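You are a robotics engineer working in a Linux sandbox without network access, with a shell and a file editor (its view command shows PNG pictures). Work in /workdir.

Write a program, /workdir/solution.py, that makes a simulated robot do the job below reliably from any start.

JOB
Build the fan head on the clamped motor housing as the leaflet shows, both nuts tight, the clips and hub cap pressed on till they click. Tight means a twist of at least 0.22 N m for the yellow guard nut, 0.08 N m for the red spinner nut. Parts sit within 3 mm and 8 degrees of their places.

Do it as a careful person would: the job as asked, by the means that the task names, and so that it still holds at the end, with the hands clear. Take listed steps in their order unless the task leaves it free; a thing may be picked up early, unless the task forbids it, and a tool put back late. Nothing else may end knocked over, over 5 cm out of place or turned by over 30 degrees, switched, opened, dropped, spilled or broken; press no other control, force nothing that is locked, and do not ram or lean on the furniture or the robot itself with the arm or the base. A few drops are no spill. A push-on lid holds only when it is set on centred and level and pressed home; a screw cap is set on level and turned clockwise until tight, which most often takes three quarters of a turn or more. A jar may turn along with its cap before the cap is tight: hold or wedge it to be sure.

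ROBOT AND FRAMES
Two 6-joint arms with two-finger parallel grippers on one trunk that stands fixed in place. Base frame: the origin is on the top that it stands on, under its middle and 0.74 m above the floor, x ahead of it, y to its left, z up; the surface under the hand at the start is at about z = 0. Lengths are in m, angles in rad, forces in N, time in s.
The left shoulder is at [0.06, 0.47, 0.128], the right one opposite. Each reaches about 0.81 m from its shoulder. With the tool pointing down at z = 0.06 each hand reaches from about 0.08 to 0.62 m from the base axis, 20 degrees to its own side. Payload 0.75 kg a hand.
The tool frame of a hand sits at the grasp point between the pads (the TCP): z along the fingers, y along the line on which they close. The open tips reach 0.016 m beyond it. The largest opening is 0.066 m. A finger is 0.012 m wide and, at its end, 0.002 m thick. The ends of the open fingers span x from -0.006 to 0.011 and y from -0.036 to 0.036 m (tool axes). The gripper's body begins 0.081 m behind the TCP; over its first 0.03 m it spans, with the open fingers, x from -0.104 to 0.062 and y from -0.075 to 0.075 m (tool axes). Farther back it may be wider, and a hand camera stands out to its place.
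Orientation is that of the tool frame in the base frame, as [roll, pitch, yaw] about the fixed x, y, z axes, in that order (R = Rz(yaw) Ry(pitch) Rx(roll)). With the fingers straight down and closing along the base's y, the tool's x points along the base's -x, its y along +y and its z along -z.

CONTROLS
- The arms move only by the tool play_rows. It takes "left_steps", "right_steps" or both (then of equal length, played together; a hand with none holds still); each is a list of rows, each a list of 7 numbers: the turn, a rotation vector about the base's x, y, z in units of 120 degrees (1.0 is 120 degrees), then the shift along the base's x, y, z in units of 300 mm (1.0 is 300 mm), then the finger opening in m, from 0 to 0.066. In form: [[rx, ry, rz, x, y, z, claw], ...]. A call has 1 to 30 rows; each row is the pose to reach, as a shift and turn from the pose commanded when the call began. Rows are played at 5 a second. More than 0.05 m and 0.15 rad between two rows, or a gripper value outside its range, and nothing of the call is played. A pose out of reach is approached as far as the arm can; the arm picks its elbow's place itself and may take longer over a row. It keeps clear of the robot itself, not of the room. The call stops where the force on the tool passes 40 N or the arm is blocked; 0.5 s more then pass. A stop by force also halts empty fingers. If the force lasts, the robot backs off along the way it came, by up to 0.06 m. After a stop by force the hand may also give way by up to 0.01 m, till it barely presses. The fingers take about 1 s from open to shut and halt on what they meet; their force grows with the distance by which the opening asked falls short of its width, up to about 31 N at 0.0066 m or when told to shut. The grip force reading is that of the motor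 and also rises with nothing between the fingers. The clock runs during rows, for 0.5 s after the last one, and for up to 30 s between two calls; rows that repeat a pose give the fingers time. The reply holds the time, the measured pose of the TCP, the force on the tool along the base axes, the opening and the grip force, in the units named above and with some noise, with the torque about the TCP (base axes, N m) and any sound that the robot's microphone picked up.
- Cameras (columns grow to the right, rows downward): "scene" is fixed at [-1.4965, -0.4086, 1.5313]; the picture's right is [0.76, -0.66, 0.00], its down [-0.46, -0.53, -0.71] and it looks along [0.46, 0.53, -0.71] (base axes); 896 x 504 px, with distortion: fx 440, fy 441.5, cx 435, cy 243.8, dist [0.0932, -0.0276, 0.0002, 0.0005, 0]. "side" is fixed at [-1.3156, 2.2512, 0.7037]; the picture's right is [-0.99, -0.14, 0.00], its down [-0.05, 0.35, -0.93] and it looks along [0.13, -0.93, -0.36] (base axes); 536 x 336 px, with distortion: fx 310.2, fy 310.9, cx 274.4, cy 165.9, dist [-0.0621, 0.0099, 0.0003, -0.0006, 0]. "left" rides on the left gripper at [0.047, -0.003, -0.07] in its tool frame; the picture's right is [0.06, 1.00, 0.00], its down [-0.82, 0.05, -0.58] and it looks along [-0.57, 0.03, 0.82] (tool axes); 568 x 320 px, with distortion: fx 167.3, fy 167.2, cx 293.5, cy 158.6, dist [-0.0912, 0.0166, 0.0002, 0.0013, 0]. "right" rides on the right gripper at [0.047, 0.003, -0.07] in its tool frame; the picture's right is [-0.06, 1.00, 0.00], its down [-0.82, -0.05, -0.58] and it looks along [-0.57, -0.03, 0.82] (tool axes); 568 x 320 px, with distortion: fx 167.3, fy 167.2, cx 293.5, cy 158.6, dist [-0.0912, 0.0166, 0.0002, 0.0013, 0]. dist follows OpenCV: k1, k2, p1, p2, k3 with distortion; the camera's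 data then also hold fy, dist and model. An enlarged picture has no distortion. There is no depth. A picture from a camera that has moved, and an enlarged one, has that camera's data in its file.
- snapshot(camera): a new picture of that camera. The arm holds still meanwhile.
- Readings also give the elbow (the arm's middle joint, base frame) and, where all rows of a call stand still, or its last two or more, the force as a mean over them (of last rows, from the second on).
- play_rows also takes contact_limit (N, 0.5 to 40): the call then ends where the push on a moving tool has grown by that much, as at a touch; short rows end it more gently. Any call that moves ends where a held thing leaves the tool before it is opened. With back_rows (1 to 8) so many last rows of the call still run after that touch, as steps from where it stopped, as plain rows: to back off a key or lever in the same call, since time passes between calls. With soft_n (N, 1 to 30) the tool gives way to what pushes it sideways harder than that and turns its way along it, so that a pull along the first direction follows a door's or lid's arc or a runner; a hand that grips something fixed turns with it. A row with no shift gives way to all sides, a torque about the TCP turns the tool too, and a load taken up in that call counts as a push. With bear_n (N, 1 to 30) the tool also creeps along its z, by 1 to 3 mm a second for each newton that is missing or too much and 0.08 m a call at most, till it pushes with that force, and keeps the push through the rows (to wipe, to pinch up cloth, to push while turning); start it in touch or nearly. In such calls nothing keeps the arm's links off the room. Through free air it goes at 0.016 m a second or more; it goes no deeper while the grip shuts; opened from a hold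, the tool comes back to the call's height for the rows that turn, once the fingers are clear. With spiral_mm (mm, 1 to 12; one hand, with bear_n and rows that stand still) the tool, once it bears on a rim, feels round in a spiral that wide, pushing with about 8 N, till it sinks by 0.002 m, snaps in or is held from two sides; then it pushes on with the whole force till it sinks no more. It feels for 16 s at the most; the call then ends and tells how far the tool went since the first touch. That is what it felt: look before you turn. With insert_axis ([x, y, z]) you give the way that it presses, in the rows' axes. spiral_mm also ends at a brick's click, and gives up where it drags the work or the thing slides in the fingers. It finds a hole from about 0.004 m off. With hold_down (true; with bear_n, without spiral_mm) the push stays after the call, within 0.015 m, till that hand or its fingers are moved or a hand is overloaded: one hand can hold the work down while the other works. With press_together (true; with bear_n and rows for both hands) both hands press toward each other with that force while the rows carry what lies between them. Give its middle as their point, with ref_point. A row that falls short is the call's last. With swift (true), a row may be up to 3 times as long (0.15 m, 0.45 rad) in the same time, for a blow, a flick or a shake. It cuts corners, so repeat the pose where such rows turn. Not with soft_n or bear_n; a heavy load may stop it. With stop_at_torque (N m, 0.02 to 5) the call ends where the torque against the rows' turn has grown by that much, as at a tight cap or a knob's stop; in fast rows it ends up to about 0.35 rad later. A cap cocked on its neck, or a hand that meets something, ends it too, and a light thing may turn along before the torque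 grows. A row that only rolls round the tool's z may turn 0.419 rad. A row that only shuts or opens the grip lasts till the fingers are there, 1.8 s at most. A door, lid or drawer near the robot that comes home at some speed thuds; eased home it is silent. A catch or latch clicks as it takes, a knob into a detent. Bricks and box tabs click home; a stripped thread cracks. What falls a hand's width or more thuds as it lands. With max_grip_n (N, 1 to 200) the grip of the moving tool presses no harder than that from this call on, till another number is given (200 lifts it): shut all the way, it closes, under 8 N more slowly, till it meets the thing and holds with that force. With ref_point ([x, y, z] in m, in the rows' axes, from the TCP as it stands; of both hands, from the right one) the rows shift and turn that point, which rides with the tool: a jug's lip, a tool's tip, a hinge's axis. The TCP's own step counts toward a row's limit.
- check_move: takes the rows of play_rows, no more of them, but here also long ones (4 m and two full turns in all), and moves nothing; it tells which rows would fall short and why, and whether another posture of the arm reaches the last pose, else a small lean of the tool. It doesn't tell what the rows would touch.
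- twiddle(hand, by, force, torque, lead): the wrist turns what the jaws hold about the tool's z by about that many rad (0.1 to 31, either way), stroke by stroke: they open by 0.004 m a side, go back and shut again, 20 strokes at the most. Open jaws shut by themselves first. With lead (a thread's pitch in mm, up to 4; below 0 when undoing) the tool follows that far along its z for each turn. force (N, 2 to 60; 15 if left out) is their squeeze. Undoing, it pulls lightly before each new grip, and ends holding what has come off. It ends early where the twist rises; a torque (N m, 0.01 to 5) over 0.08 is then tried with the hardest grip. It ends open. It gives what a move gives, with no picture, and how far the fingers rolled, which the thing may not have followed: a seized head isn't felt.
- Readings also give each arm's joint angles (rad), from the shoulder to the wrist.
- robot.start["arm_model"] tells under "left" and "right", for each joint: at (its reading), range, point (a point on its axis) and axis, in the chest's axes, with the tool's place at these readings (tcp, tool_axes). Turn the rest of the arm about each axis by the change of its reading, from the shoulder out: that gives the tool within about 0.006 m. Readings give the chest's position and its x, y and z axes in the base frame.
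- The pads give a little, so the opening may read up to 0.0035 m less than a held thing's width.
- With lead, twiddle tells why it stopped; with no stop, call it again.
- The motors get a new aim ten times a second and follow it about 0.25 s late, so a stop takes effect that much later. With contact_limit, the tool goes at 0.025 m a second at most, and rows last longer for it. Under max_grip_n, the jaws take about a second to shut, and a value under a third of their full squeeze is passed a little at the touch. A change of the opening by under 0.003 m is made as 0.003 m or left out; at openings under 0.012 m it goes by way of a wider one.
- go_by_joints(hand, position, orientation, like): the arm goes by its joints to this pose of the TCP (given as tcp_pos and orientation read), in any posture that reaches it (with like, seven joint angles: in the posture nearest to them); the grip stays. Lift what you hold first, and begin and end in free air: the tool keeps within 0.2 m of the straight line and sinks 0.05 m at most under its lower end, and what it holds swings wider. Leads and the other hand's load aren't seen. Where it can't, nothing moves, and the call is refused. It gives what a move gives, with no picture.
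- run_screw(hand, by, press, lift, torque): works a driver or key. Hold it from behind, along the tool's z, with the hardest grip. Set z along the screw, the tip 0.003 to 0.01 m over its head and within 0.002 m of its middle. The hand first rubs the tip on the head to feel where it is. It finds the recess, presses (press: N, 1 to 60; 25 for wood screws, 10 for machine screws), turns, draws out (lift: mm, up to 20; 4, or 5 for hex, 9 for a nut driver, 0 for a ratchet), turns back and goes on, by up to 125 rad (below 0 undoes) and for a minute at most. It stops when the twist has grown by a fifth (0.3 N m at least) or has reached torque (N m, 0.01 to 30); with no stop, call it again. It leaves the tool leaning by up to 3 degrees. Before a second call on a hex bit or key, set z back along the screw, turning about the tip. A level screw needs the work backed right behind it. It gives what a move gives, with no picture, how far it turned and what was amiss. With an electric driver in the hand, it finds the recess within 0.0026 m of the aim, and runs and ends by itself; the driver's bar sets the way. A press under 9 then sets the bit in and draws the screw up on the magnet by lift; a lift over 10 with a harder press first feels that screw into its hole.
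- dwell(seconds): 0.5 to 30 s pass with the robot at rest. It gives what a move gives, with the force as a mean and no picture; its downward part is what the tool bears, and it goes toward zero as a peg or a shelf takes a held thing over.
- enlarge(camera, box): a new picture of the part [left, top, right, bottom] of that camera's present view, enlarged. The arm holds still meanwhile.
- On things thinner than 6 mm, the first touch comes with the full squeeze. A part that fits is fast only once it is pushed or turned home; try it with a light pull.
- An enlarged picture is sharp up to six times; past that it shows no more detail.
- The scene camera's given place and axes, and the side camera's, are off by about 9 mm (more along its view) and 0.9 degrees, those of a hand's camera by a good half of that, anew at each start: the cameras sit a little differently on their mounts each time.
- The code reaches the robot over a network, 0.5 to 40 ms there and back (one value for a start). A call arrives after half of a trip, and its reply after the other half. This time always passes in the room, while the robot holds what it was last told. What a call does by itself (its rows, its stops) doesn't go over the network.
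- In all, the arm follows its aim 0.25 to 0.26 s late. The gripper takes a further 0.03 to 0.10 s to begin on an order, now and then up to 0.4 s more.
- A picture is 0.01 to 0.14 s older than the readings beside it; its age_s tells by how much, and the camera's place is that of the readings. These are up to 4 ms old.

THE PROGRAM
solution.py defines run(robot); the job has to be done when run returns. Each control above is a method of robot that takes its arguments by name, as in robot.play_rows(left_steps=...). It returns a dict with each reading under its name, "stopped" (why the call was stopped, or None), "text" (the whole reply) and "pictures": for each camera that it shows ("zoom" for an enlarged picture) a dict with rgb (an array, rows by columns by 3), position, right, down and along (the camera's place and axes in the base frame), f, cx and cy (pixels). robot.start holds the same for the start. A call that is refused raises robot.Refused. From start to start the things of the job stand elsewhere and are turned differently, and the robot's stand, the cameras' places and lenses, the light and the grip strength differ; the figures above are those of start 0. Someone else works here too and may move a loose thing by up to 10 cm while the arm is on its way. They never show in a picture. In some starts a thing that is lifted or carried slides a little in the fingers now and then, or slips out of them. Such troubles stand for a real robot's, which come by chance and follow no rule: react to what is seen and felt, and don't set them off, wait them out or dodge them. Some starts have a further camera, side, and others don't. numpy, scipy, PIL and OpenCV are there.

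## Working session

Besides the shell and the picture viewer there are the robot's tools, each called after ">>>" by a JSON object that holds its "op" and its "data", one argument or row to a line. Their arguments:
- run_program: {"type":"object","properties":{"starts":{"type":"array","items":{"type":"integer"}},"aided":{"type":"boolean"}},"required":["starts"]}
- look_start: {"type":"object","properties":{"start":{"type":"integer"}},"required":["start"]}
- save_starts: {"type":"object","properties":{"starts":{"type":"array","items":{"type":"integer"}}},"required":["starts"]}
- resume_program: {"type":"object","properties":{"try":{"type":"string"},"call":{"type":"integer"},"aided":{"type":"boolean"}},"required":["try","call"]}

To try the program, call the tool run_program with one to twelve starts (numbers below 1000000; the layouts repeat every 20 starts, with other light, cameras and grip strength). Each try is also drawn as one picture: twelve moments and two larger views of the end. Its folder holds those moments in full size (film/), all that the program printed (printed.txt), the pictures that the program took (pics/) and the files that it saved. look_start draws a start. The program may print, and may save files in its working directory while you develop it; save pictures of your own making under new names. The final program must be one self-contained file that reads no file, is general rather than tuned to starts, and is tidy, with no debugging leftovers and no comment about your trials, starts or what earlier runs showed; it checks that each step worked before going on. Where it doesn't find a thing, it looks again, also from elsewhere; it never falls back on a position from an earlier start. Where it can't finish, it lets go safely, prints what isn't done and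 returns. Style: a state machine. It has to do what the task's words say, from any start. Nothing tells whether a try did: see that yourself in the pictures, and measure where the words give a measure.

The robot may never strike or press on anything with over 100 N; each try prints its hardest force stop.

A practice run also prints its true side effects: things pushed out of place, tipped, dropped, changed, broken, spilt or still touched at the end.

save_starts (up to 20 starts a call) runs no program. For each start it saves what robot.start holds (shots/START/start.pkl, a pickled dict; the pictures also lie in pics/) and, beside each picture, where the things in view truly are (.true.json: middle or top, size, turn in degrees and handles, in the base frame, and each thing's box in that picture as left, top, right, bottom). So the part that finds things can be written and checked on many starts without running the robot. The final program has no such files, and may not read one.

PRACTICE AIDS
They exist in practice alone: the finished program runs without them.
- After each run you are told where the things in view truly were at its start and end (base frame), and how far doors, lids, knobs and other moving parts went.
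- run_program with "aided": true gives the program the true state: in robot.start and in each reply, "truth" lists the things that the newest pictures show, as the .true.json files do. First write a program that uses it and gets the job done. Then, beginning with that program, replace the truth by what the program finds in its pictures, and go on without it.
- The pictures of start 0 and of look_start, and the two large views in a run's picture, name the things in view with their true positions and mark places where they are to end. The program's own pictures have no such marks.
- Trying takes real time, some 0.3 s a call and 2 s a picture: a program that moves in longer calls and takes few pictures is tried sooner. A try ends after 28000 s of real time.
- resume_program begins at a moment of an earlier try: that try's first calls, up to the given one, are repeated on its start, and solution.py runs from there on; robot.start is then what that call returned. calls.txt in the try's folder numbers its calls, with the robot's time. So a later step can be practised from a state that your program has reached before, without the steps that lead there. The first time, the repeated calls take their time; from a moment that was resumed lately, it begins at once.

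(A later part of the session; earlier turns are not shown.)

```bash
cd /workdir; cat src/e_arm.py src/f_bench.py
```

```text
# ---------------------------------------------------------------- moving an arm

class Trouble(Exception):
    """A step did not go as it should."""


def tool_pose(position, facing, lean=0.0):
    """The fingers point down, or lean out by `lean` the way that the camera is facing."""
    return pose(position, pointing_down(facing) @ turn([0, -lean, 0]))


def raised(frame, height):
    return pose(UP * height) @ frame


def withdrawn(tool, distance):
    return tool @ pose(-UP * distance)


class Arm:
    """One arm: moves the true tool to true poses in spite of soft, sticking joints."""
    OPEN = 0.066
    UPPER, FORE, HAND, CROOK = 0.306, 0.300, 0.200, 0.197     # links, and the upper arm's bend (rad)
    REACH = 0.596           # shoulder to wrist
    BEHIND = 0.025          # how far the upper arm may swing out beyond its foot
    BEND = (0.35, 2.2)      # of the wrist, least and most
    STIFFNESS = np.array([43.0, 265.0, 227.0, 10.0, 37.0, 10.0]) * 0.8      # N m per rad
    AIM_NOISE = np.diag([0.0007] * 3 + [0.002] * 3) ** 2

    def __init__(self, robot, side, world):
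        self.robot, self.side = robot, side
        self.calibration = world.admit(Calibration(robot.start, side))
        self.chain = self.calibration.chain
        self.lens = View(robot.start['pictures'][side], self.calibration)
        self.lens.rgb, self.heard = None, ''
        self.note(robot.start)
        self.aimed, self.opening, self.held = self.angles, self.OPEN, None
        # Two sags and six frictions, learnt on the way together with the error of the commanded pose.
        self.give = np.array([0.052, 0.017, 0.0018, 0.032, 0.009, 0.003, 0.0038, 0.0022])
        self.doubt = np.diag(np.r_[[0.003] * 3, [0.006] * 3, 0.12 * self.give[:2], 0.25 * self.give[2:]]) ** 2
        self.commanded = self.chain.forward(self.command(self.angles))[0]

    def note(self, reply):
        rough = np.array(reply[self.side + '_joint angles'])[JOINTS]
        exact = self.chain.solve(tool_reading(reply, self.side), rough)
        self.angles = rough if exact is None or np.abs(exact - rough).max() > 0.01 else exact
        self.width = reply[self.side + '_grip_width']
        self.wrench = np.r_[reply[self.side + '_contact_force'], reply[self.side + '_wrist_torque']]
        self.heard += str(reply.get('heard') or '')
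        self.lens.angles, self.lens.opening = self.angles, self.width

    @property
    def tool(self):
        return self.calibration.tool(self.angles)

    # ------------------------------------------------------------ postures

    def polar(self, tool):
        """A tool pose as distance, bearing and height from the shoulder, roll and tilt."""
        x, y = tool[:2, 3] - self.chain.shoulder[:2]
        bearing = math.atan2(y, x)
        axes = turn(-UP * bearing) @ tool[:3, :3]
        tilt = np.cross(-UP, axes[:, 2])
        tilt *= math.asin(min(1.0, length(tilt))) / max(length(tilt), 1e-9)
        roll = yaw_of(turn(-tilt) @ axes @ pointing_down(0).T)
        return np.array([math.hypot(x, y), bearing, tool[2, 3], roll, tilt[0], tilt[1]])

    def from_polar(self, values):
        distance, bearing, height, roll = values[:4]
        position = self.chain.shoulder * [1, 1, 0] + heading(bearing) * distance + UP * height
        return pose(position, turn(UP * bearing) @ turn([values[4], values[5], 0]) @ pointing_down(roll))

    def stretch(self, tool):
        """The wrist's distance from the shoulder, how far the upper arm swings out behind, and the forearm in tool axes."""
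        wrist = tool[:3, 3] - self.HAND * tool[:3, 2] - self.chain.shoulder
        reach = length(wrist)
        cosine = (self.UPPER ** 2 + reach ** 2 - self.FORE ** 2) / (2 * self.UPPER * reach)
        rise = math.asin(wrist[2] / reach) + math.acos(min(1.0, cosine))
        outward = wrist * [1, 1, 0] / length(wrist[:2])
        forearm = wrist - self.UPPER * (outward * math.cos(rise) + UP * math.sin(rise))
        behind = self.UPPER * math.cos(rise + self.CROOK) * outward[1] * np.sign(self.chain.shoulder[1])
        return reach, behind, forearm @ tool[:3, :3] / length(forearm)

    def strain(self, tool):
        """How awkward a pose is; infinite if the arm cannot take it."""
        reach, behind, forearm = self.stretch(tool)
        if (not 0.19 < reach < self.REACH or behind > self.BEHIND + 0.02
                or not self.BEND[0] < math.acos(forearm[2]) < self.BEND[1]):
            return math.inf
        roll = self.polar(tool)[3]
        last_joint = roll + wrap(math.atan2(-forearm[1], -forearm[0]) - roll)
        if abs(roll) > 2.75 or abs(last_joint) > 2.9:
            return math.inf
        return ((max(0, reach - 0.56) / 0.03) ** 2 + (max(0, 0.3 - reach) / 0.1) ** 2 + (max(0, behind) / 0.03) ** 2
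                + 0.08 * roll ** 2)

    def eased(self, tool):
        """The pose, leant as little as brings it within reach and keeps the upper arm in."""
        values = self.polar(tool)
        for _ in range(70):
            reach, behind, _ = self.stretch(tool)
            if reach < self.REACH and behind < self.BEHIND:
                break
            values[5] += -0.01 if reach > 0.5 else 0.01
            tool = self.from_polar(values)
        return tool

    def sweep(self, first, second, stride=0.035):
        """Poses from `first` (left out) to `second`, swept round the shoulder."""
        start, change = self.polar(first), self.polar(second) - self.polar(first)
        way = max(length(change[:3] * [1, start[0], 1]), 0.25 * (abs(change[1] + change[3]) + length(change[4:])))
        count = max(1, math.ceil(way / stride))
        return [self.from_polar(start + change * i / count) for i in range(1, count + 1)]

    def crossings(self, first, last):
        """Ways from one pose to another: the plain sweep, then with the hand drawn in for the swing."""
        ends = [self.polar(first), self.polar(last)]
        nearer = min(ends[0][0], ends[1][0])
        for radius in (None, nearer, max(nearer - 0.08, 0.22)):
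            corners = [first, *(self.from_polar(np.r_[radius, end[1:]]) for end in ends if radius), last]
            yield [self.eased(tool)
                   for tool in [first] + [tool for leg in zip(corners, corners[1:]) for tool in self.sweep(*leg)]]

    # ------------------------------------------------------------ commands

    def slack(self, angles):
        """What `give` is multiplied by to tell each joint's sag and friction in this posture."""
        points = self.chain.forward(angles)[2][:, :2]
        lever = length(points[4] - points[1])
        sag, friction = np.zeros((2, 6, 8))
        sag[1, 0], sag[2, 1] = lever, length(points[4] - points[2])
        friction[:, 2:] = np.diag([1, lever + 0.156, 1, 1, 1, 1])
        return sag, friction

    def command(self, angles, ways=np.zeros(6)):
        """The command that leaves the joints at `angles` when they come there in the given directions."""
        sag, friction = self.slack(angles)
        return angles - sag @ self.give + ways * (friction @ self.give)

    def play(self, commands, opening, **options):
        """Plays commanded joint angles as rows; tells whether the robot played them to the end."""
        poses, last = [], self.commanded
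        for command in commands:
            tool = self.chain.forward(command)[0]
            shift, spin = tool[:3, 3] - last[:3, 3], turn_vector(tool[:3, :3] @ last[:3, :3].T)
            parts = max(1, math.ceil(max(length(shift) / 0.048, length(spin) / 0.145)))
            poses += [pose(last[:3, 3] + shift * i / parts, turn(spin * i / parts) @ last[:3, :3]) for i in range(1, parts + 1)]
            last = tool
        while poses:
            count = min(len(poses), 20 if 30 < len(poses) < 40 else 30)
            batch, poses, origin = poses[:count], poses[count:], self.commanded
            rows = [[*(turn_vector(tool[:3, :3] @ origin[:3, :3].T) / (2 * math.pi / 3)),
                     *((tool[:3, 3] - origin[:3, 3]) / 0.3), opening] for tool in batch]
            reply = self.robot.play_rows(**{self.side + '_steps': np.array(rows).tolist()}, **options)
            self.note(reply)
            self.commanded, self.opening = batch[-1], opening
            if reply['stopped'] or any('out of reach' in key for key in reply):
                self.lose_command()
                return False
        return True

    def lose_command(self):
        """The robot has changed its aim by itself, so that the arm stays where it is."""
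        self.commanded = self.chain.forward(self.command(self.angles))[0]
        self.doubt[:6, :6] += np.diag([0.005] * 3 + [0.02] * 3) ** 2

    def track(self, path, opening=None, free=True, start=None):
        """Takes the joints through `path`, each led by its friction, and leaves them at ease."""
        path = np.array([self.angles if start is None else start, *path])
        self.aimed = path[-1]
        ways = np.clip(np.diff(path, axis=0) * (len(path) - 1) / 0.0008, -1, 1)
        commands = [self.command(angles, way) for angles, way in zip(path[:-1], [ways[0], *ways])]
        commands += [self.command(path[-1] + left * (path[-2] - path[-1]), ways[-1]) for left in (0.4, 0.1, 0, 0)]
        done = self.play(commands + [self.command(path[-1])], self.opening if opening is None else opening)
        if done and free:
            self.learn(path, ways[-1])
        return done

    def learn(self, path, ways):
        """Refines sag, friction and the commanded pose from how far the joints ended off their aim."""
        tool, jacobian, _ = self.chain.forward(path[-1])
        sag, friction = self.slack(path[-1])
        back = np.linalg.inv(jacobian)
        slopes = np.hstack([back[:, :3], back[:, 3:] @ tool[:3, :3], sag - ways[:, None] * friction])
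        stuck = (np.abs(ways) < 1) | (np.abs(path[-1] - path[max(0, len(path) - 4)]) < 0.003)
        noise = back @ self.AIM_NOISE @ back.T + np.diag(0.0004 + stuck * 2 * (friction @ self.give)) ** 2
        travel = min(np.abs(path[-1] - path[0]).max(), 1.0)
        self.doubt[:6, :6] += np.diag([0.0001 + 0.0005 * travel] * 3 + [0.0002 + 0.0015 * travel] * 3) ** 2
        misses = self.angles - path[-1]
        weights = np.linalg.inv(slopes @ self.doubt @ slopes.T + noise)
        gain = self.doubt @ slopes.T @ weights / max(1.0, misses @ weights @ misses / 40)
        step = gain @ misses
        self.doubt -= gain @ slopes @ self.doubt
        self.commanded = pose(self.commanded[:3, 3] + step[:3], self.commanded[:3, :3] @ turn(step[3:6]))
        self.give = np.maximum(self.give + step[6:], 0.0005)

    def follow(self, tools, **options):
        path = [self.angles]
        for tool in tools:
            angles = self.calibration.angles_for(tool, path[-1])
            if angles is None:
                raise Trouble(f'the {self.side} arm cannot reach a place on its way')
            path.append(np.clip(angles, *(self.chain.limits + [0.04, -0.04]).T))
        return self.track(path[1:], **options)

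    def glide(self, tool, stride=0.01, **options):
        return self.follow(self.sweep(self.tool, tool, stride), **options)

    def trim(self, goal, point, within=0.0003):
        """With the wrist alone, brings a point that rides with the tool right above its place at `goal`."""
        for _ in range(5):
            tool = self.tool
            miss = np.r_[(apply(goal, point) - apply(tool, point))[:2], turn_vector(goal[:3, :3] @ tool[:3, :3].T)[2]]
            if length(miss * [1, 1, 0.1]) < within:
                break
            jacobian = self.chain.forward(self.angles + self.calibration.value[:6])[1][:, 3:]
            slopes = np.vstack([(jacobian[:3] - cross_matrix(tool[:3, :3] @ point) @ jacobian[3:])[:2], jacobian[5]])
            start = np.r_[self.aimed[:3], self.angles[3:]]
            self.track([start + np.r_[0, 0, 0, np.clip(np.linalg.solve(slopes, miss), -0.03, 0.03)]], start=start)

    def settle(self, goal, point, within):
        """Brings the tool to `goal` with the whole arm and then with the wrist; tells whether it is close to it."""
        for leeway in (0.0018, 0.0022, 0.0028, 0.0035):
            if length(goal[:3, 3] - self.tool[:3, 3]) > leeway:
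                self.glide(goal, 0.005)
            if abs(goal[2, 3] - self.tool[2, 3]) < leeway:
                self.trim(goal, point, within)
                if abs(goal[2, 3] - self.tool[2, 3]) < leeway + 0.0005:
                    return True
        return False

    def feel_down(self, goal, careful=0.0):
        """Lowers the tool to `goal` or till it sinks no more, in shorter steps while it is more than `careful` above it."""
        gap = self.tool[2, 3] - goal[2, 3]
        while gap > 0.001:
            self.glide(raised(goal, max(gap - (0.0055 if gap > careful else 0.009), -0.003)), 0.004, free=False)
            before, gap = gap, self.tool[2, 3] - goal[2, 3]
            if gap > before - 0.001:
                break

    def push(self, force):
        """Bears down with about this force, the elbow holding back by its friction; 0 leaves the arm at ease."""
        bend = self.chain.forward(self.angles)[1][2] * -force / self.STIFFNESS
        return self.play([self.command(self.angles + bend, np.sign(bend) * [0, 0, -1.4, 0, 0, 0])] * 2, self.opening)

    def press(self, forces, floor):
        """Bears down ever harder till something clicks, the tool skids or is down at `floor`; tells whether it clicked."""
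        start = self.tool
        for force in forces:
            skids = length((self.tool - start)[:2, 3]) > 0.004
            if 'snap' in self.heard or skids or self.tool[2, 3] < floor or not self.push(force):
                break
        self.push(0)
        return 'snap' in self.heard

    def roll(self, angle, drop=0.0, **options):
        """Turns the last joint to `angle` while the shoulder lets the hand sink by `drop`."""
        change = np.array([0, -drop / self.chain.forward(self.angles)[1][2, 1], 0, 0, 0, angle - self.angles[5]])
        count = max(1, math.ceil(abs(change[5]) / 0.14))
        ways = np.sign(change) * [0, 0.7, 0, 0, 0, 1]
        return self.play([self.command(self.angles + change * i / count, ways) for i in range(1, count + 1)],
                         self.opening, **options)

    def wind(self, angle):
        """Winds the last joint's command on by a small angle; tells the twist that resists."""
        self.play([self.chain.solve(self.commanded, self.angles) + np.eye(6)[5] * angle] * 2, self.opening)
        return self.wrench[5]

    def set_fingers(self, opening):
        reply = self.robot.play_rows(**{self.side + '_steps': [[0.0] * 6 + [opening]] * 3})
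        self.opening = opening
        self.note(reply)

    # ------------------------------------------------------------ pictures

    def picture(self, box=None):
        if box is None:
            reply = self.robot.snapshot(camera=self.side)
        else:
            reply = self.robot.enlarge(camera=self.side, box=[float(edge) for edge in box])
        picture = reply['pictures'][self.side if box is None else 'zoom']
        self.heard += str(reply.get('heard') or '')
        exact = self.chain.solve(camera_pose(picture) @ inverse(self.calibration.drawn_mount), self.angles)
        return View(picture, self.calibration, self.angles if exact is None else exact, self.width)

    def close_up(self, pixels, zoom=6.0):
        """A picture, enlarged by `zoom` at most, that takes in the given pixels."""
        size = np.array([self.lens.width, self.lens.height], float)
        low, high = np.clip(pixels.min(0), 0, size), np.clip(pixels.max(0), 0, size)
        span = size * np.clip((1.08 * (high - low) / size).max(), 1 / np.clip(zoom, 1, 6), 1)
        corner = np.clip((low + high - span) / 2, 0, size - span)
        return self.picture(np.r_[corner, corner + span])

# ---------------------------------------------------------------- the bench: what is on it, and ways across it

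class Part:
    """One thing on the bench; `thing` is where it rests, and None while it is held or not found."""

    def __init__(self, shape, step=0, base=None, bearing=0.0):
        self.shape, self.step, self.base, self.thing = shape, step, base, None
        self.place = shape.fit and level_pose(0, 0, 0, bearing) @ level_pose(shape.fit.out, 0, shape.fit.z, shape.fit.yaw)
        self.mounted, self.fastened = base is None, False
        self.last_seen, self.fallen = None, False
        self.mishaps = []       # poses of a tool in which taking or mounting it went wrong

    @property
    def seat(self):
        """Where it is to end."""
        frame = self.thing.frame if self.mounted else self.base.seat @ self.place
        return level_pose(*frame[:3, 3], yaw_of(frame))

    def sits(self, height, depth=0.003):
        """Whether it is on its mate, less than `height` above its seat and less than `depth` below."""
        offset = self.thing.position - self.seat[:3, 3]
        return length(offset[:2]) < 4 * self.shape.fit.play and -depth < offset[2] < height

    @property
    def lodged(self):
        return self.sits(self.shape.fit.mouth)

    @property
    def sunk(self):
        """Whether it seems to be deeper in its base than it can be, as when the base is taken for it."""
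        return bool(self.base.mounted and self.base.thing) and self.sits(0.0, 0.02) and not self.sits(0.0)

    def lose(self, place):
        """Notes that it has gone astray near this place, and may lie askew."""
        self.thing, self.last_seen, self.fallen = None, place, bool(self.shape.falls)


class Held:
    """A part in a hand, kept in the camera's axes."""

    def __init__(self, part, arm):
        self.part, self.shape, self.calibration = part, part.shape, arm.calibration
        self.in_camera = inverse(arm.lens.camera) @ part.thing.frame

    @property
    def in_tool(self):
        return self.calibration.mount @ self.in_camera

    def fills(self, width):
        """Whether the part may be what keeps the fingers this far apart."""
        return -0.003 < width - self.shape.hold.width < 0.003

    def hull(self):
        return apply(self.in_tool, [(x + ring * math.cos(angle), y + ring * math.sin(angle), low)
                                    for x, y, radius, low, _ in self.shape.bulk for ring in np.arange(radius, 0, -0.02)
                                    for angle in np.linspace(0, 2 * math.pi, 3 + int(ring / 0.004), endpoint=False)])


class Obstacle:
    """A shape at a frame, to be kept clear of."""

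    def __init__(self, shape, frame):
        self.shape, self.position, self.back = shape, frame[:3, 3].tolist(), inverse(frame)
        tilt = length(frame[:2, 2])
        self.span, self.top = 1.3 * shape.size + tilt * shape.top, frame[2, 3] + shape.top + tilt * shape.size


def clearance(points, obstacles, enough=0.03):
    """The least gap between the points and the obstacles, if it is less than `enough`."""
    gap, columns = enough, np.ascontiguousarray(points.T)
    low, high = columns.min(1).tolist(), columns.max(1).tolist()
    for obstacle in obstacles:
        (x, y, _), span, top = obstacle.position, obstacle.span + gap, obstacle.top + gap
        if low[0] - span < x < high[0] + span and low[1] - span < y < high[1] + span and low[2] < top:
            near = (columns[2] < top) & ((columns[0] - x) ** 2 + (columns[1] - y) ** 2 < span ** 2)
            if near.any():
                gap = min(gap, obstacle.shape.distance(apply(obstacle.back, points[near])).min())
    return gap


def headroom(points, obstacles):
    """The least gap that the points leave to the obstacles as they go straight up."""
    return clearance((points + np.arange(0.015, 0.13, 0.015)[:, None, None] * UP).reshape(-1, 3), obstacles)


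class Bench:
    """The parts and the two arms among them."""
    ROOM = 0.02     # kept between a travelling hand and everything else

    def __init__(self, robot, parts):
        self.world = World()
        self.arms = [Arm(robot, side, self.world) for side in ('left', 'right')]
        self.parts = parts

    def put(self, part, frame, **doubts):
        part.thing = self.world.admit(Thing(part.shape, frame, **doubts))

    def mate(self, part, frame, rise=0.0025, tilt=0.02):
        """Notes that the part sits on its base, about at `frame`."""
        base, spin = part.base.thing, 0.015 if part.shape.keyed else 0.04
        self.put(part, inverse(base.frame) @ frame, base=base, shift=part.shape.fit.play, rise=rise, tilt=tilt, spin=spin)

    def loosen(self, part):
        """Allows for the part to have been nudged."""
        thing = part.thing
        self.put(part, nudged(thing.anchor, thing.value), base=thing.base, shift=0.003, spin=0.05,
                 rise=thing.sigma[2], tilt=thing.sigma[3])

    @staticmethod
    def forget(part):
        if part.thing:
            part.last_seen, part.thing = part.thing.position, None

    def obstacles(self, *but):
        known = [part for part in self.parts if part.thing and part not in but]
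        return [Obstacle(Stand(), np.eye(4))] + [Obstacle(part.shape, part.thing.frame) for part in known]

    def nearest_arm(self, point):
        return min(self.arms, key=lambda arm: length(point - arm.chain.shoulder))

    @staticmethod
    def hull(arm, opening=0.0):
        points = Fingers(max(opening, arm.width)).hull()
        return points if arm.held is None else np.vstack([points, arm.held.hull()])

    def viewpoint(self, arm, target, height, facing=None, slant=0.42):
        """An easy pose from which the camera sees the point `target`, the finger tips `height` above it."""
        bearing = arm.polar(pose(target))[1]
        obstacles, hull = self.obstacles(), self.hull(arm)
        options = []
        for extra in (0, 0.03, 0.06, 0.1):
            for swing in np.arange(-2.4, 2.5, 0.4):
                back = heading(bearing + swing) * (math.tan(slant) * (0.086 + height + extra) - 0.047)
                upright = tool_pose(target - back + UP * (height + extra + Fingers.tip), bearing + swing)
                tool = arm.eased(upright)
                gap = clearance(apply(tool, hull), obstacles)
                wish = 0 if facing is None else 3 * wrap(bearing + swing - facing) ** 2
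                lean = length(step_between(upright, tool)[3:])
                options.append((arm.strain(tool) + wish + 30 * extra + 20 * lean ** 2 + 1000 * max(0, self.ROOM - gap), tool))
        return min(options, key=RATING)[1]

    def travel(self, arm, goal, opening=None):
        """Takes the hand up, across and down to `goal`, high enough to clear loose parts wherever they are."""
        start, obstacles, hull = arm.tool, self.obstacles(), self.hull(arm, opening or 0.0)
        loose = [part for part in self.parts if not (part.mounted and part.thing) and not (arm.held and arm.held.part is part)]
        clutter = max([0.02] + [min(part.shape.top, 0.09) for part in loose])
        best = (-math.inf, None)
        for height in np.arange(min(start[2, 3], goal[2, 3]), 0.36, 0.02):
            first, last = (raised(tool, max(0, height - tool[2, 3])) for tool in (start, goal))
            for bends, across in enumerate(arm.crossings(first, last)):
                gaps = [min(points[:, 2].min() - clutter, clearance(points, obstacles))
                        for points in (apply(tool, hull) for tool in across)]
                merit = min(min(gaps), self.ROOM) - 0.0004 * bends
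                if merit > best[0] and all(arm.stretch(tool)[0] < arm.REACH + 0.002 for tool in across):
                    best = (merit, first, across, last)
                if min(gaps) >= self.ROOM or min(gaps[0], gaps[-1]) == min(gaps):
                    break
            if best[0] > self.ROOM - 0.001:
                break
        if best[0] < 0.004:
            raise Trouble(f'the {arm.side} arm has no free way')
        _, first, across, last = best
        up = [arm.eased(tool) for tool in arm.sweep(start, first, 0.02)[:-1]]
        down = [arm.eased(tool) for tool in arm.sweep(last, goal, 0.02)[:-1]] + [goal] if last[2, 3] > goal[2, 3] else []
        if not arm.follow(up + across[not first[2, 3] > start[2, 3]:] + down, opening=opening):
            raise Trouble(f'the {arm.side} arm was stopped on its way')

    def visit(self, arm, viewpoint):
        """Takes the open hand to a pose that others can stand in for; tells whether it could get there."""
        self.make_way(arm)
        try:
            self.travel(arm, viewpoint, arm.OPEN)
        except Trouble:
            return False
        return True

    def park(self, arm):
        place = arm.chain.shoulder * [1, 0.9, 0] + [0.26, 0, 0.21]
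        if length(arm.tool[:3, 3] - place) > 0.03:
            self.travel(arm, tool_pose(place, 0.0))

    def make_way(self, arm):
        for other in self.arms:
            if other is not arm:
                self.park(other)
```

>>> {"op": "run_program", "data": {
  "starts": [178,179,180,181,182,183,184,185,186,187,188,189]
}}

```text
start 178: the program ran to its end; ended at 1088 s after 605 calls; force stops 0; side effects: none; picture: runs/059_start178/film.png
truly, at the start (base frame, m): fan motor middle [0.414, 0.39, 0.039], turned 44.0 degrees; grey rear guard middle [0.288, 0.213, 0.022], turned -97.0 degrees; teal rotor middle [0.517, 0.263, 0.01], turned -84.0 degrees; white front guard middle [0.166, -0.23, 0.026], turned 13.0 degrees; yellow guard nut middle [0.277, 0.421, 0.007], turned -39.0 degrees; red spinner nut middle [0.403, -0.145, 0.008], turned 63.0 degrees; teal hub cap middle [0.332, -0.286, 0.007], turned -61.0 degrees; blue guard clip middle [0.441, 0.096, 0.007], turned 147.0 degrees; blue guard clip middle [0.427, -0.267, 0.007], turned -120.0 degrees; blue guard clip middle [0.385, -0.024, 0.007], turned 102.0 degrees; leaflet middle [0.62, -0.101, 0.133], turned -89.0 degrees
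truly, at the end (base frame, m): fan motor middle [0.31, 0.031, 0.087], turned -94.0 degrees; grey rear guard middle [0.311, 0.029, 0.092], turned -90.0 degrees; teal rotor middle [0.303, 0.029, 0.106], turned -127.0 degrees; white front guard middle [0.31, 0.029, 0.127], turned -90.0 degrees; yellow guard nut middle [0.31, 0.03, 0.081], turned -87.0 degrees; red spinner nut middle [0.31, 0.031, 0.124], turned -92.0 degrees; teal hub cap middle [0.31, 0.029, 0.148], turned -31.0 degrees; blue guard clip middle [0.387, 0.105, 0.112], turned 22.0 degrees; blue guard clip middle [0.386, -0.047, 0.112], turned -17.0 degrees; blue guard clip middle [0.234, -0.046, 0.112], turned 150.0 degrees; blue guard clip middle [0.235, 0.106, 0.112], turned -173.0 degrees
approach: the white front guard is not where it was
verify: the blue guard clip is not home
The fan head is built.

start 179: the program ran to its end; ended at 969 s after 531 calls; force stops 0; side effects: none; picture: runs/059_start179/film.png
truly, at the start (base frame, m): fan motor middle [0.495, -0.229, 0.039], turned -172.0 degrees; grey rear guard middle [0.171, 0.189, 0.022], turned 126.0 degrees; teal rotor middle [0.464, 0.28, 0.01], turned -47.0 degrees; white front guard middle [0.175, -0.151, 0.026], turned -78.0 degrees; yellow guard nut middle [0.366, 0.475, 0.007], turned 47.0 degrees; red spinner nut middle [0.472, -0.074, 0.008], turned 118.0 degrees; teal hub cap middle [0.382, -0.245, 0.007], turned 50.0 degrees; blue guard clip middle [0.421, 0.107, 0.007], turned -16.0 degrees; blue guard clip middle [0.373, -0.072, 0.007], turned 31.0 degrees; blue guard clip middle [0.498, -0.295, 0.007], turned -66.0 degrees; blue guard clip middle [0.491, 0.083, 0.007], turned -44.0 degrees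; leaflet middle [0.634, -0.09, 0.133], turned -90.0 degrees
truly, at the end (base frame, m): fan motor middle [0.31, 0.031, 0.087], turned -94.0 degrees; grey rear guard middle [0.309, 0.031, 0.092], turned 90.0 degrees; teal rotor middle [0.305, 0.025, 0.106], turned -87.0 degrees; white front guard middle [0.308, 0.03, 0.127], turned 0.0 degrees; yellow guard nut middle [0.31, 0.03, 0.081], turned -16.0 degrees; red spinner nut middle [0.31, 0.031, 0.124], turned -140.0 degrees; teal hub cap middle [0.308, 0.03, 0.148], turned 46.0 degrees; blue guard clip middle [0.233, 0.106, 0.112], turned -16.0 degrees; blue guard clip middle [0.385, -0.045, 0.112], turned 111.0 degrees; blue guard clip middle [0.234, -0.045, 0.112], turned -108.0 degrees; blue guard clip middle [0.385, 0.107, 0.112], turned 177.0 degrees
approach: the teal hub cap is not where it was
The fan head is built.

start 180: the program ran to its end; ended at 940 s after 517 calls; force stops 0; side effects: none; picture: runs/059_start180/film.png
truly, at the start (base frame, m): fan motor middle [0.172, 0.04, 0.039], turned -120.0 degrees; grey rear guard middle [0.197, 0.201, 0.022], turned -83.0 degrees; teal rotor middle [0.411, 0.19, 0.01], turned -17.0 degrees; white front guard middle [0.16, -0.195, 0.026], turned -71.0 degrees; yellow guard nut middle [0.415, 0.37, 0.007], turned -16.0 degrees; red spinner nut middle [0.337, -0.046, 0.008], turned 29.0 degrees; teal hub cap middle [0.432, -0.279, 0.007], turned 96.0 degrees; blue guard clip middle [0.391, -0.004, 0.007], turned -27.0 degrees; blue guard clip middle [0.453, -0.337, 0.007], turned -107.0 degrees; blue guard clip middle [0.349, -0.168, 0.007], turned -59.0 degrees; blue guard clip middle [0.432, -0.155, 0.007], turned -179.0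 degrees; leaflet middle [0.584, -0.14, 0.133], turned -90.0 degrees
truly, at the end (base frame, m): fan motor middle [0.26, -0.019, 0.087], turned -94.0 degrees; grey rear guard middle [0.261, -0.02, 0.092], turned 0.0 degrees; teal rotor middle [0.261, -0.027, 0.106], turned -41.0 degrees; white front guard middle [0.261, -0.019, 0.127], turned -180.0 degrees; yellow guard nut middle [0.26, -0.02, 0.081], turned -135.0 degrees; red spinner nut middle [0.26, -0.019, 0.124], turned 84.0 degrees; teal hub cap middle [0.261, -0.019, 0.148], turned 66.0 degrees; blue guard clip middle [0.336, 0.056, 0.112], turned 73.0 degrees; blue guard clip middle [0.185, -0.096, 0.112], turned -160.0 degrees; blue guard clip middle [0.337, -0.095, 0.112], turned -21.0 degrees; blue guard clip middle [0.185, 0.056, 0.112], turned -111.0 degrees; leaflet middle [0.584, -0.14, 0.133], turned -90.0 degrees
The fan head is built.

start 181: the program ran to its end; ended at 1043 s after 586 calls; force stops 3, the hardest at 40 N; side effects: none; picture: runs/059_start181/film.png
truly, at the start (base frame, m): fan motor middle [0.221, -0.032, 0.039], turned 127.0 degrees; grey rear guard middle [0.24, 0.143, 0.022], turned -76.0 degrees; teal rotor middle [0.569, 0.231, 0.01], turned -126.0 degrees; white front guard middle [0.359, -0.245, 0.026], turned -91.0 degrees; yellow guard nut middle [0.181, 0.32, 0.007], turned -59.0 degrees; red spinner nut middle [0.401, -0.033, 0.008], turned -134.0 degrees; teal hub cap middle [0.205, -0.397, 0.007], turned -150.0 degrees; blue guard clip middle [0.216, -0.16, 0.007], turned 131.0 degrees; blue guard clip middle [0.453, -0.113, 0.007], turned 19.0 degrees; blue guard clip middle [0.495, -0.226, 0.007], turned -46.0 degrees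; blue guard clip middle [0.336, -0.436, 0.007], turned -74.0 degrees; leaflet middle [0.634, -0.14, 0.133], turned -90.0 degrees
truly, at the end (base frame, m): fan motor middle [0.31, -0.02, 0.087], turned 86.0 degrees; grey rear guard middle [0.31, -0.02, 0.092], turned -90.0 degrees; teal rotor middle [0.304, -0.016, 0.106], turned -179.0 degrees; white front guard middle [0.309, -0.019, 0.127], turned -90.0 degrees; yellow guard nut middle [0.31, -0.02, 0.081], turned -110.0 degrees; red spinner nut middle [0.31, -0.02, 0.124], turned -79.0 degrees; teal hub cap middle [0.309, -0.019, 0.148], turned 15.0 degrees; blue guard clip middle [0.386, 0.056, 0.112], turned 150.0 degrees; blue guard clip middle [0.234, 0.056, 0.112], turned 22.0 degrees; blue guard clip middle [0.385, -0.096, 0.112], turned 177.0 degrees; blue guard clip middle [0.234, -0.095, 0.112], turned -26.0 degrees; leaflet middle [0.634, -0.14, 0.133], turned -90.0 degrees
verify: the blue guard clip is not home
verify: the blue guard clip is not home
verify: the blue guard clip is not home
The fan head is built.

start 182: the program ran to its end; ended at 1099 s after 598 calls; force stops 1, the hardest at 40 N; side effects: none; picture: runs/059_start182/film.png
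truly, at the start (base frame, m): fan motor middle [0.288, 0.03, 0.039], turned -92.0 degrees; grey rear guard middle [0.325, 0.212, 0.022], turned -80.0 degrees; teal rotor middle [0.568, 0.205, 0.01], turned -68.0 degrees; white front guard middle [0.24, -0.183, 0.026], turned -105.0 degrees; yellow guard nut middle [0.383, 0.406, 0.007], turned 177.0 degrees; red spinner nut middle [0.475, 0.024, 0.008], turned 63.0 degrees; teal hub cap middle [0.249, -0.384, 0.007], turned 146.0 degrees; blue guard clip middle [0.27, 0.071, 0.007], turned 153.0 degrees; blue guard clip middle [0.375, -0.337, 0.007], turned -163.0 degrees; blue guard clip middle [0.441, -0.107, 0.007], turned 149.0 degrees; blue guard clip middle [0.37, -0.442, 0.007], turned 129.0 degrees; leaflet middle [0.631, -0.196, 0.133], turned -88.0 degrees
truly, at the end (base frame, m): fan motor middle [0.36, -0.021, 0.087], turned -94.0 degrees; grey rear guard middle [0.361, -0.02, 0.092], turned -90.0 degrees; teal rotor middle [0.353, -0.024, 0.106], turned -116.0 degrees; white front guard middle [0.36, -0.021, 0.127], turned -90.0 degrees; yellow guard nut middle [0.36, -0.02, 0.081], turned 84.0 degrees; red spinner nut middle [0.36, -0.021, 0.124], turned -33.0 degrees; teal hub cap middle [0.36, -0.021, 0.148], turned 40.0 degrees; blue guard clip middle [0.437, 0.056, 0.112], turned 156.0 degrees; blue guard clip middle [0.436, -0.096, 0.112], turned -70.0 degrees; leaflet middle [0.631, -0.196, 0.133], turned -88.0 degrees
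verify: the blue guard clip is not home
The fan head is built.

start 183: the program ran to its end; ended at 1081 s after 590 calls; force stops 0; side effects: none; picture: runs/059_start183/film.png
truly, at the start (base frame, m): fan motor middle [0.353, 0.388, 0.039], turned 150.0 degrees; grey rear guard middle [0.198, 0.183, 0.022], turned -85.0 degrees; teal rotor middle [0.416, 0.208, 0.01], turned -64.0 degrees; white front guard middle [0.213, -0.157, 0.026], turned 158.0 degrees; yellow guard nut middle [0.507, 0.358, 0.007], turned 177.0 degrees; red spinner nut middle [0.489, 0.03, 0.008], turned -97.0 degrees; teal hub cap middle [0.424, -0.381, 0.007], turned 108.0 degrees; blue guard clip middle [0.41, -0.084, 0.007], turned 87.0 degrees; blue guard clip middle [0.392, -0.161, 0.007], turned 151.0 degrees; blue guard clip middle [0.218, 0.048, 0.007], turned -102.0 degrees; blue guard clip middle [0.456, -0.129, 0.007], turned -9.0 degrees; leaflet middle [0.634, -0.09, 0.133], turned -90.0 degrees
truly, at the end (base frame, m): fan motor middle [0.31, 0.031, 0.087], turned 86.0 degrees; grey rear guard middle [0.31, 0.029, 0.092], turned -89.0 degrees; teal rotor middle [0.305, 0.025, 0.106], turned -100.0 degrees; white front guard middle [0.309, 0.029, 0.127], turned -179.0 degrees; yellow guard nut middle [0.31, 0.03, 0.081], turned 111.0 degrees; teal hub cap middle [0.309, 0.029, 0.148], turned 153.0 degrees; blue guard clip middle [0.235, -0.047, 0.112], turned 121.0 degrees; blue guard clip middle [0.386, -0.046, 0.112], turned 84.0 degrees
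approach: the white front guard is not where it was
verify: the blue guard clip is not home
The fan head is built.

start 184: the program ran to its end; ended at 988 s after 536 calls; force stops 0; side effects: none; picture: runs/059_start184/film.png
truly, at the start (base frame, m): fan motor middle [0.462, -0.025, 0.039], turned 42.0 degrees; grey rear guard middle [0.214, 0.227, 0.022], turned -33.0 degrees; teal rotor middle [0.541, 0.232, 0.01], turned 170.0 degrees; white front guard middle [0.218, -0.223, 0.026], turned -162.0 degrees; yellow guard nut middle [0.436, 0.392, 0.007], turned -71.0 degrees; red spinner nut middle [0.448, -0.292, 0.008], turned 6.0 degrees; teal hub cap middle [0.489, -0.399, 0.007], turned 29.0 degrees; blue guard clip middle [0.189, 0.045, 0.007], turned 2.0 degrees; blue guard clip middle [0.298, -0.055, 0.007], turned 24.0 degrees; blue guard clip middle [0.416, 0.08, 0.007], turned -32.0 degrees; blue guard clip middle [0.36, -0.385, 0.007], turned -150.0 degrees; leaflet middle [0.634, -0.09, 0.133], turned -90.0 degrees
truly, at the end (base frame, m): fan motor middle [0.31, 0.03, 0.087], turned 86.0 degrees; grey rear guard middle [0.31, 0.031, 0.092], turned -90.0 degrees; teal rotor middle [0.31, 0.037, 0.106], turned 133.0 degrees; white front guard middle [0.309, 0.03, 0.127], turned 90.0 degrees; yellow guard nut middle [0.31, 0.03, 0.081], turned -140.0 degrees; teal hub cap middle [0.309, 0.03, 0.148], turned 73.0 degrees; blue guard clip middle [0.385, -0.045, 0.112], turned 67.0 degrees; blue guard clip middle [0.234, 0.106, 0.112], turned -109.0 degrees; blue guard clip middle [0.386, 0.106, 0.112], turned 159.0 degrees
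approach: the blue guard clip is not where it was
The fan head is built.

start 185: the program ran to its end; ended at 965 s after 539 calls; force stops 0; side effects: none; picture: runs/059_start185/film.png
truly, at the start (base frame, m): fan motor middle [0.38, 0.286, 0.039], turned -108.0 degrees; grey rear guard middle [0.206, 0.245, 0.022], turned -71.0 degrees; teal rotor middle [0.536, 0.348, 0.01], turned -6.0 degrees; white front guard middle [0.329, -0.136, 0.026], turned -79.0 degrees; yellow guard nut middle [0.401, 0.183, 0.007], turned -46.0 degrees; red spinner nut middle [0.381, 0.023, 0.008], turned -96.0 degrees; teal hub cap middle [0.419, -0.382, 0.007], turned 97.0 degrees; blue guard clip middle [0.17, 0.016, 0.007], turned 135.0 degrees; blue guard clip middle [0.341, 0.041, 0.007], turned 23.0 degrees; blue guard clip middle [0.403, -0.322, 0.007], turned -4.0 degrees; blue guard clip middle [0.141, -0.221, 0.007], turned -5.0 degrees; leaflet middle [0.58, -0.06, 0.133], turned -89.0 degrees
truly, at the end (base frame, m): fan motor middle [0.26, 0.03, 0.087], turned -94.0 degrees; grey rear guard middle [0.259, 0.03, 0.092], turned 0.0 degrees; teal rotor middle [0.26, 0.022, 0.106], turned -55.0 degrees; white front guard middle [0.259, 0.029, 0.127], turned -90.0 degrees; yellow guard nut middle [0.26, 0.03, 0.081], turned -81.0 degrees; teal hub cap middle [0.259, 0.029, 0.148], turned 157.0 degrees; blue guard clip middle [0.183, 0.106, 0.112], turned 165.0 degrees; blue guard clip middle [0.335, 0.106, 0.112], turned -113.0 degrees; blue guard clip middle [0.335, -0.045, 0.112], turned 100.0 degrees; blue guard clip middle [0.184, -0.046, 0.112], turned -34.0 degrees
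approach: the grey rear guard is not where it was
The fan head is built.

start 186: the program ran to its end; ended at 1027 s after 563 calls; force stops 1, the hardest at 40 N; side effects: none; picture: runs/059_start186/film.png
truly, at the start (base frame, m): fan motor middle [0.388, 0.262, 0.039], turned 109.0 degrees; grey rear guard middle [0.178, 0.159, 0.022], turned 0.0 degrees; teal rotor middle [0.522, 0.259, 0.01], turned -150.0 degrees; white front guard middle [0.253, -0.174, 0.026], turned 68.0 degrees; yellow guard nut middle [0.49, 0.404, 0.007], turned -171.0 degrees; red spinner nut middle [0.458, -0.158, 0.008], turned -112.0 degrees; teal hub cap middle [0.248, -0.396, 0.007], turned -152.0 degrees; blue guard clip middle [0.435, -0.005, 0.007], turned 117.0 degrees; blue guard clip middle [0.389, 0.012, 0.007], turned -105.0 degrees; leaflet middle [0.636, -0.089, 0.133], turned -90.0 degrees
truly, at the end (base frame, m): fan motor middle [0.31, 0.031, 0.087], turned 86.0 degrees; grey rear guard middle [0.31, 0.03, 0.092], turned -1.0 degrees; teal rotor middle [0.305, 0.037, 0.106], turned 166.0 degrees; white front guard middle [0.31, 0.03, 0.127], turned 89.0 degrees; yellow guard nut middle [0.31, 0.03, 0.081], turned 142.0 degrees; red spinner nut middle [0.31, 0.031, 0.124], turned -101.0 degrees; teal hub cap middle [0.31, 0.03, 0.148], turned 118.0 degrees; blue guard clip middle [0.387, 0.105, 0.112], turned 18.0 degrees; blue guard clip middle [0.236, 0.107, 0.112], turned 8.0 degrees; blue guard clip middle [0.234, -0.044, 0.112], turned -70.0 degrees; blue guard clip middle [0.385, -0.046, 0.112], turned 153.0 degrees
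verify: the blue guard clip is not home
The fan head is built.

start 187: the program ran to its end; ended at 1012 s after 559 calls; force stops 1, the hardest at 40 N; side effects: none; picture: runs/059_start187/film.png
truly, at the start (base frame, m): fan motor middle [0.29, 0.359, 0.039], turned -180.0 degrees; grey rear guard middle [0.209, 0.167, 0.022], turned -54.0 degrees; teal rotor middle [0.457, 0.248, 0.01], turned -96.0 degrees; white front guard middle [0.132, -0.203, 0.026], turned 4.0 degrees; yellow guard nut middle [0.445, 0.392, 0.007], turned -98.0 degrees; red spinner nut middle [0.493, -0.095, 0.008], turned 39.0 degrees; teal hub cap middle [0.296, -0.428, 0.007], turned -153.0 degrees; blue guard clip middle [0.487, -0.275, 0.007], turned -97.0 degrees; blue guard clip middle [0.418, -0.332, 0.007], turned 162.0 degrees; blue guard clip middle [0.372, -0.184, 0.007], turned -31.0 degrees; leaflet middle [0.634, -0.14, 0.133], turned -90.0 degrees
truly, at the end (base frame, m): fan motor middle [0.31, -0.02, 0.087], turned -94.0 degrees; grey rear guard middle [0.31, -0.02, 0.092], turned -90.0 degrees; teal rotor middle [0.303, -0.02, 0.106], turned -145.0 degrees; white front guard middle [0.31, -0.02, 0.127], turned 90.0 degrees; yellow guard nut middle [0.31, -0.02, 0.081], turned -150.0 degrees; red spinner nut middle [0.31, -0.02, 0.124], turned 6.0 degrees; teal hub cap middle [0.31, -0.02, 0.148], turned -93.0 degrees; blue guard clip middle [0.386, -0.096, 0.112], turned 124.0 degrees; blue guard clip middle [0.234, 0.056, 0.112], turned 117.0 degrees; blue guard clip middle [0.386, 0.056, 0.112], turned -90.0 degrees; leaflet middle [0.634, -0.14, 0.133], turned -90.0 degrees
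verify: the blue guard clip is not home
verify: the blue guard clip is not home
The fan head is built.

start 188: the program ran to its end; ended at 973 s after 541 calls; force stops 0; side effects: none; picture: runs/059_start188/film.png
truly, at the start (base frame, m): fan motor middle [0.481, 0.32, 0.039], turned 31.0 degrees; grey rear guard middle [0.191, 0.078, 0.022], turned 159.0 degrees; teal rotor middle [0.554, 0.215, 0.01], turned 92.0 degrees; white front guard middle [0.282, -0.198, 0.026], turned -120.0 degrees; yellow guard nut middle [0.318, 0.33, 0.007], turned -160.0 degrees; red spinner nut middle [0.442, -0.374, 0.008], turned 125.0 degrees; teal hub cap middle [0.302, -0.368, 0.007], turned 86.0 degrees; blue guard clip middle [0.479, -0.415, 0.007], turned 85.0 degrees; blue guard clip middle [0.488, 0.016, 0.007], turned -146.0 degrees; blue guard clip middle [0.511, -0.263, 0.007], turned 44.0 degrees
truly, at the end (base frame, m): fan motor middle [0.36, -0.02, 0.087], turned -94.0 degrees; grey rear guard middle [0.361, -0.021, 0.092], turned 180.0 degrees; teal rotor middle [0.367, -0.018, 0.106], turned 53.0 degrees; white front guard middle [0.361, -0.022, 0.127], turned -90.0 degrees; yellow guard nut middle [0.36, -0.02, 0.081], turned 139.0 degrees; red spinner nut middle [0.36, -0.02, 0.124], turned 166.0 degrees; teal hub cap middle [0.361, -0.022, 0.148], turned 42.0 degrees; blue guard clip middle [0.285, -0.097, 0.112], turned 131.0 degrees; blue guard clip middle [0.285, 0.055, 0.112], turned -115.0 degrees; blue guard clip middle [0.436, 0.055, 0.112], turned 62.0 degrees; blue guard clip middle [0.436, -0.097, 0.112], turned 28.0 degrees; leaflet middle [0.679, -0.174, 0.133], turned -92.0 degrees
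verify: the blue guard clip is not home
The fan head is built.

start 189: the program ran to its end; ended at 1048 s after 578 calls; force stops 0; side effects: none; picture: runs/059_start189/film.png
truly, at the start (base frame, m): fan motor middle [0.344, 0.05, 0.039], turned 173.0 degrees; grey rear guard middle [0.048, 0.168, 0.022], turned -179.0 degrees; teal rotor middle [0.473, 0.181, 0.01], turned -10.0 degrees; white front guard middle [0.159, -0.273, 0.026], turned -86.0 degrees; yellow guard nut middle [0.369, 0.422, 0.007], turned 76.0 degrees; red spinner nut middle [0.385, -0.054, 0.008], turned -4.0 degrees; teal hub cap middle [0.379, -0.373, 0.007], turned 162.0 degrees; blue guard clip middle [0.347, -0.1, 0.007], turned 98.0 degrees; blue guard clip middle [0.323, -0.136, 0.007], turned -11.0 degrees; blue guard clip middle [0.287, -0.137, 0.007], turned -120.0 degrees; blue guard clip middle [0.44, -0.272, 0.007], turned 82.0 degrees; leaflet middle [0.584, -0.14, 0.133], turned -90.0 degrees
truly, at the end (base frame, m): fan motor middle [0.26, -0.019, 0.087], turned 86.0 degrees; grey rear guard middle [0.259, -0.02, 0.092], turned -179.0 degrees; teal rotor middle [0.261, -0.027, 0.106], turned -39.0 degrees; white front guard middle [0.26, -0.02, 0.127], turned 1.0 degrees; yellow guard nut middle [0.26, -0.02, 0.081], turned 13.0 degrees; red spinner nut middle [0.26, -0.019, 0.124], turned 169.0 degrees; teal hub cap middle [0.26, -0.02, 0.148], turned -152.0 degrees; blue guard clip middle [0.183, 0.054, 0.112], turned -109.0 degrees; blue guard clip middle [0.185, -0.097, 0.112], turned -173.0 degrees; blue guard clip middle [0.334, 0.056, 0.112], turned 68.0 degrees; blue guard clip middle [0.336, -0.095, 0.112], turned 127.0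 degrees; leaflet middle [0.584, -0.14, 0.133], turned -90.0 degrees
verify: the blue guard clip is not home
The fan head is built.
```

```bash
cd /workdir; cmp solution.py /tmp/after.py && echo same; for s in 182 183; do ls runs/059_start$s | head; ls runs/059_start$s/film | tr '\n' ' '; ls runs/059_start$s/pics | wc -l;  ls runs/059_start$s/pics | tail -4; done; python3 -c "
import cv2; print(cv2.imread('/workdir/runs/059_start182/film.png').shape)"
```

```text
same
calls.txt
film
film.png
pics
printed.txt
solution.py
00_0s.png 01_43s.png 02_84s.png 03_122s.png 04_186s.png 05_266s.png 06_332s.png 07_470s.png 08_647s.png 09_808s.png 10_944s.png 11_1099s.png 352
642_zoom.json
642_zoom.png
652_zoom.json
652_zoom.png
calls.txt
film
film.png
pics
printed.txt
solution.py
00_0s.png 01_39s.png 02_80s.png 03_121s.png 04_170s.png 05_245s.png 06_384s.png 07_530s.png 08_697s.png 09_816s.png 10_957s.png 11_1081s.png 346
628_zoom.json
628_zoom.png
646_zoom.json
646_zoom.png
(1000, 1280, 3)
```

View /workdir/runs/059_start183/film.png

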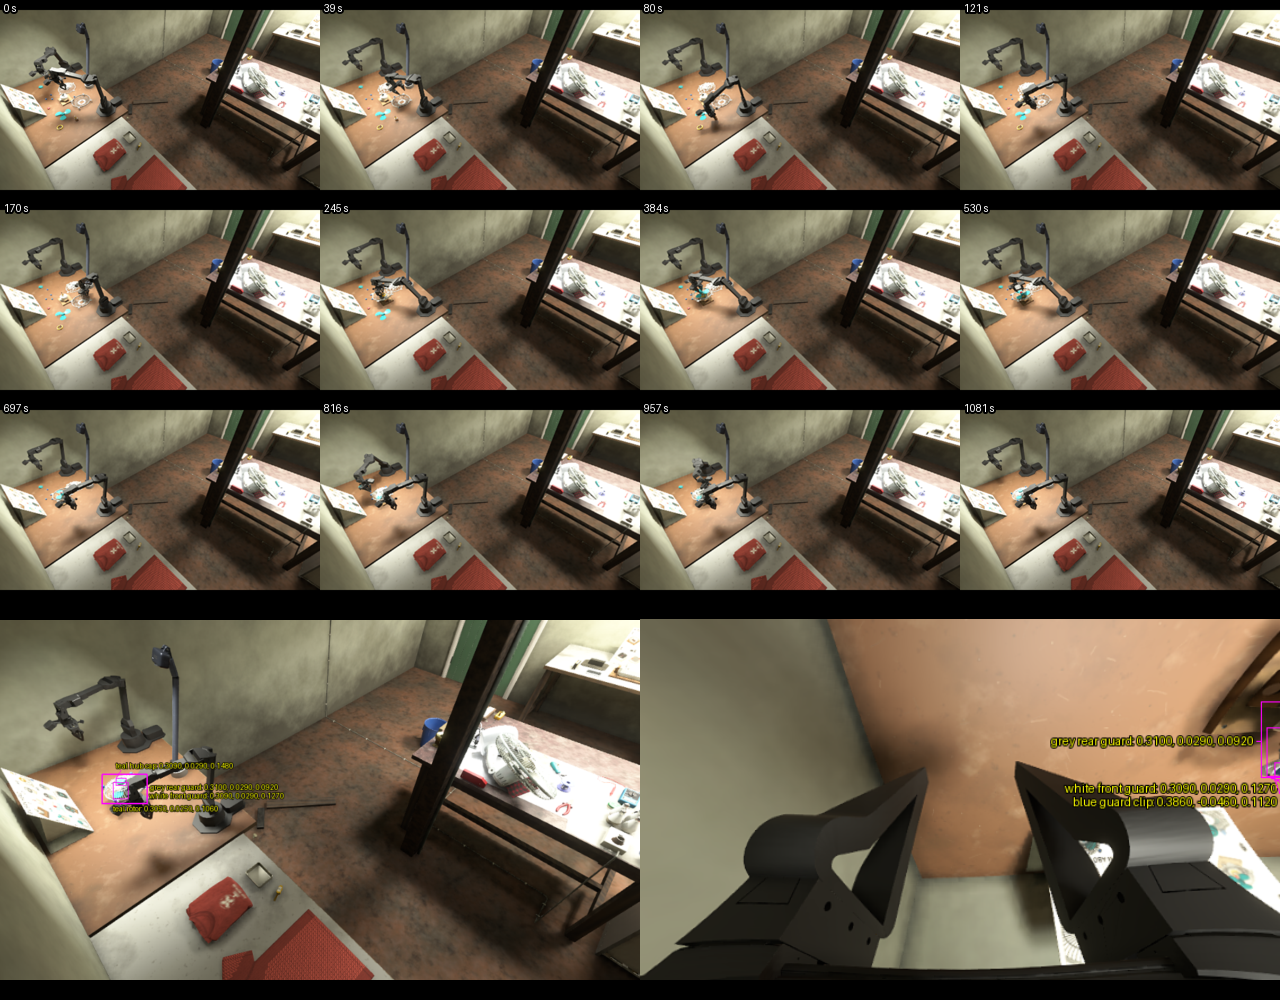

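```bash
cd /workdir; R=runs/059_start183; sed -n '1,3p;560,590p' $R/calls.txt | cut -c1-200; grep -c -i snap $R/calls.txt; cat $R/pics/646_zoom.json | cut -c1-400
```

```text
1 0.1 s enlarge
2 0.1 s enlarge
3 3.4 s play_rows
560 1035.5 s enlarge
561 1038.0 s play_rows
562 1038.0 s enlarge
563 1040.4 s play_rows
564 1041.8 s play_rows
565 1041.8 s enlarge
566 1043.8 s play_rows
567 1043.8 s enlarge
568 1049.8 s play_rows
569 1049.8 s enlarge
570 1051.8 s play_rows
571 1051.8 s enlarge
572 1051.9 s enlarge
573 1054.0 s play_rows
574 1055.8 s play_rows
575 1057.5 s play_rows
576 1059.2 s play_rows
577 1061.2 s play_rows
578 1063.1 s play_rows
579 1065.1 s play_rows
580 1066.0 s play_rows
581 1067.0 s play_rows
582 1067.9 s play_rows
583 1068.8 s play_rows
584 1069.8 s play_rows
585 1070.7 s play_rows
586 1071.7 s play_rows
587 1073.0 s play_rows
588 1075.2 s play_rows
589 1075.2 s enlarge
590 1080.7 s play_rows
5
{"position": [0.2764, -0.015, 0.2465], "right": [-0.8283, 0.5601, 0.0135], "down": [0.4039, 0.5803, 0.7073], "along": [0.3883, 0.5913, -0.7069], "f": 623.0, "cx": 294.3, "cy": 310.9, "age_s": 0.053}
```

```bash
cd /workdir; grep -i snap runs/059_start183/calls.txt | cut -c1-150; for s in 178 179 180 181 182 183 184 185 186 187 188 189; do echo "$s snaps $(grep -c -i snap runs/059_start$s/calls.txt) crack/thud $(grep -c -i -E 'crack|thud' runs/059_start$s/calls.txt) lost $(grep -c -i -E 'left the|slip|leaves' runs/059_start$s/calls.txt)"; done; cat runs/059_start*/calls.txt | cut -d' ' -f4- | sed -E 's/[0-9.]+//g' | sort | uniq -c | sort -rn | cut -c1-200 | head -20
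```

```text
5 5.7 s snapshot
15 11.4 s snapshot
50 61.1 s snapshot
60 66.6 s snapshot
349 692.5 s snapshot
178 snaps 6 crack/thud 0 lost 0
179 snaps 7 crack/thud 0 lost 0
180 snaps 5 crack/thud 0 lost 0
181 snaps 6 crack/thud 0 lost 0
182 snaps 5 crack/thud 0 lost 0
183 snaps 5 crack/thud 0 lost 0
184 snaps 5 crack/thud 0 lost 0
185 snaps 8 crack/thud 0 lost 0
186 snaps 6 crack/thud 0 lost 0
187 snaps 7 crack/thud 0 lost 0
188 snaps 4 crack/thud 0 lost 0
189 snaps 9 crack/thud 0 lost 0
   4710 play_rows
   1960 enlarge
     73 snapshot
```

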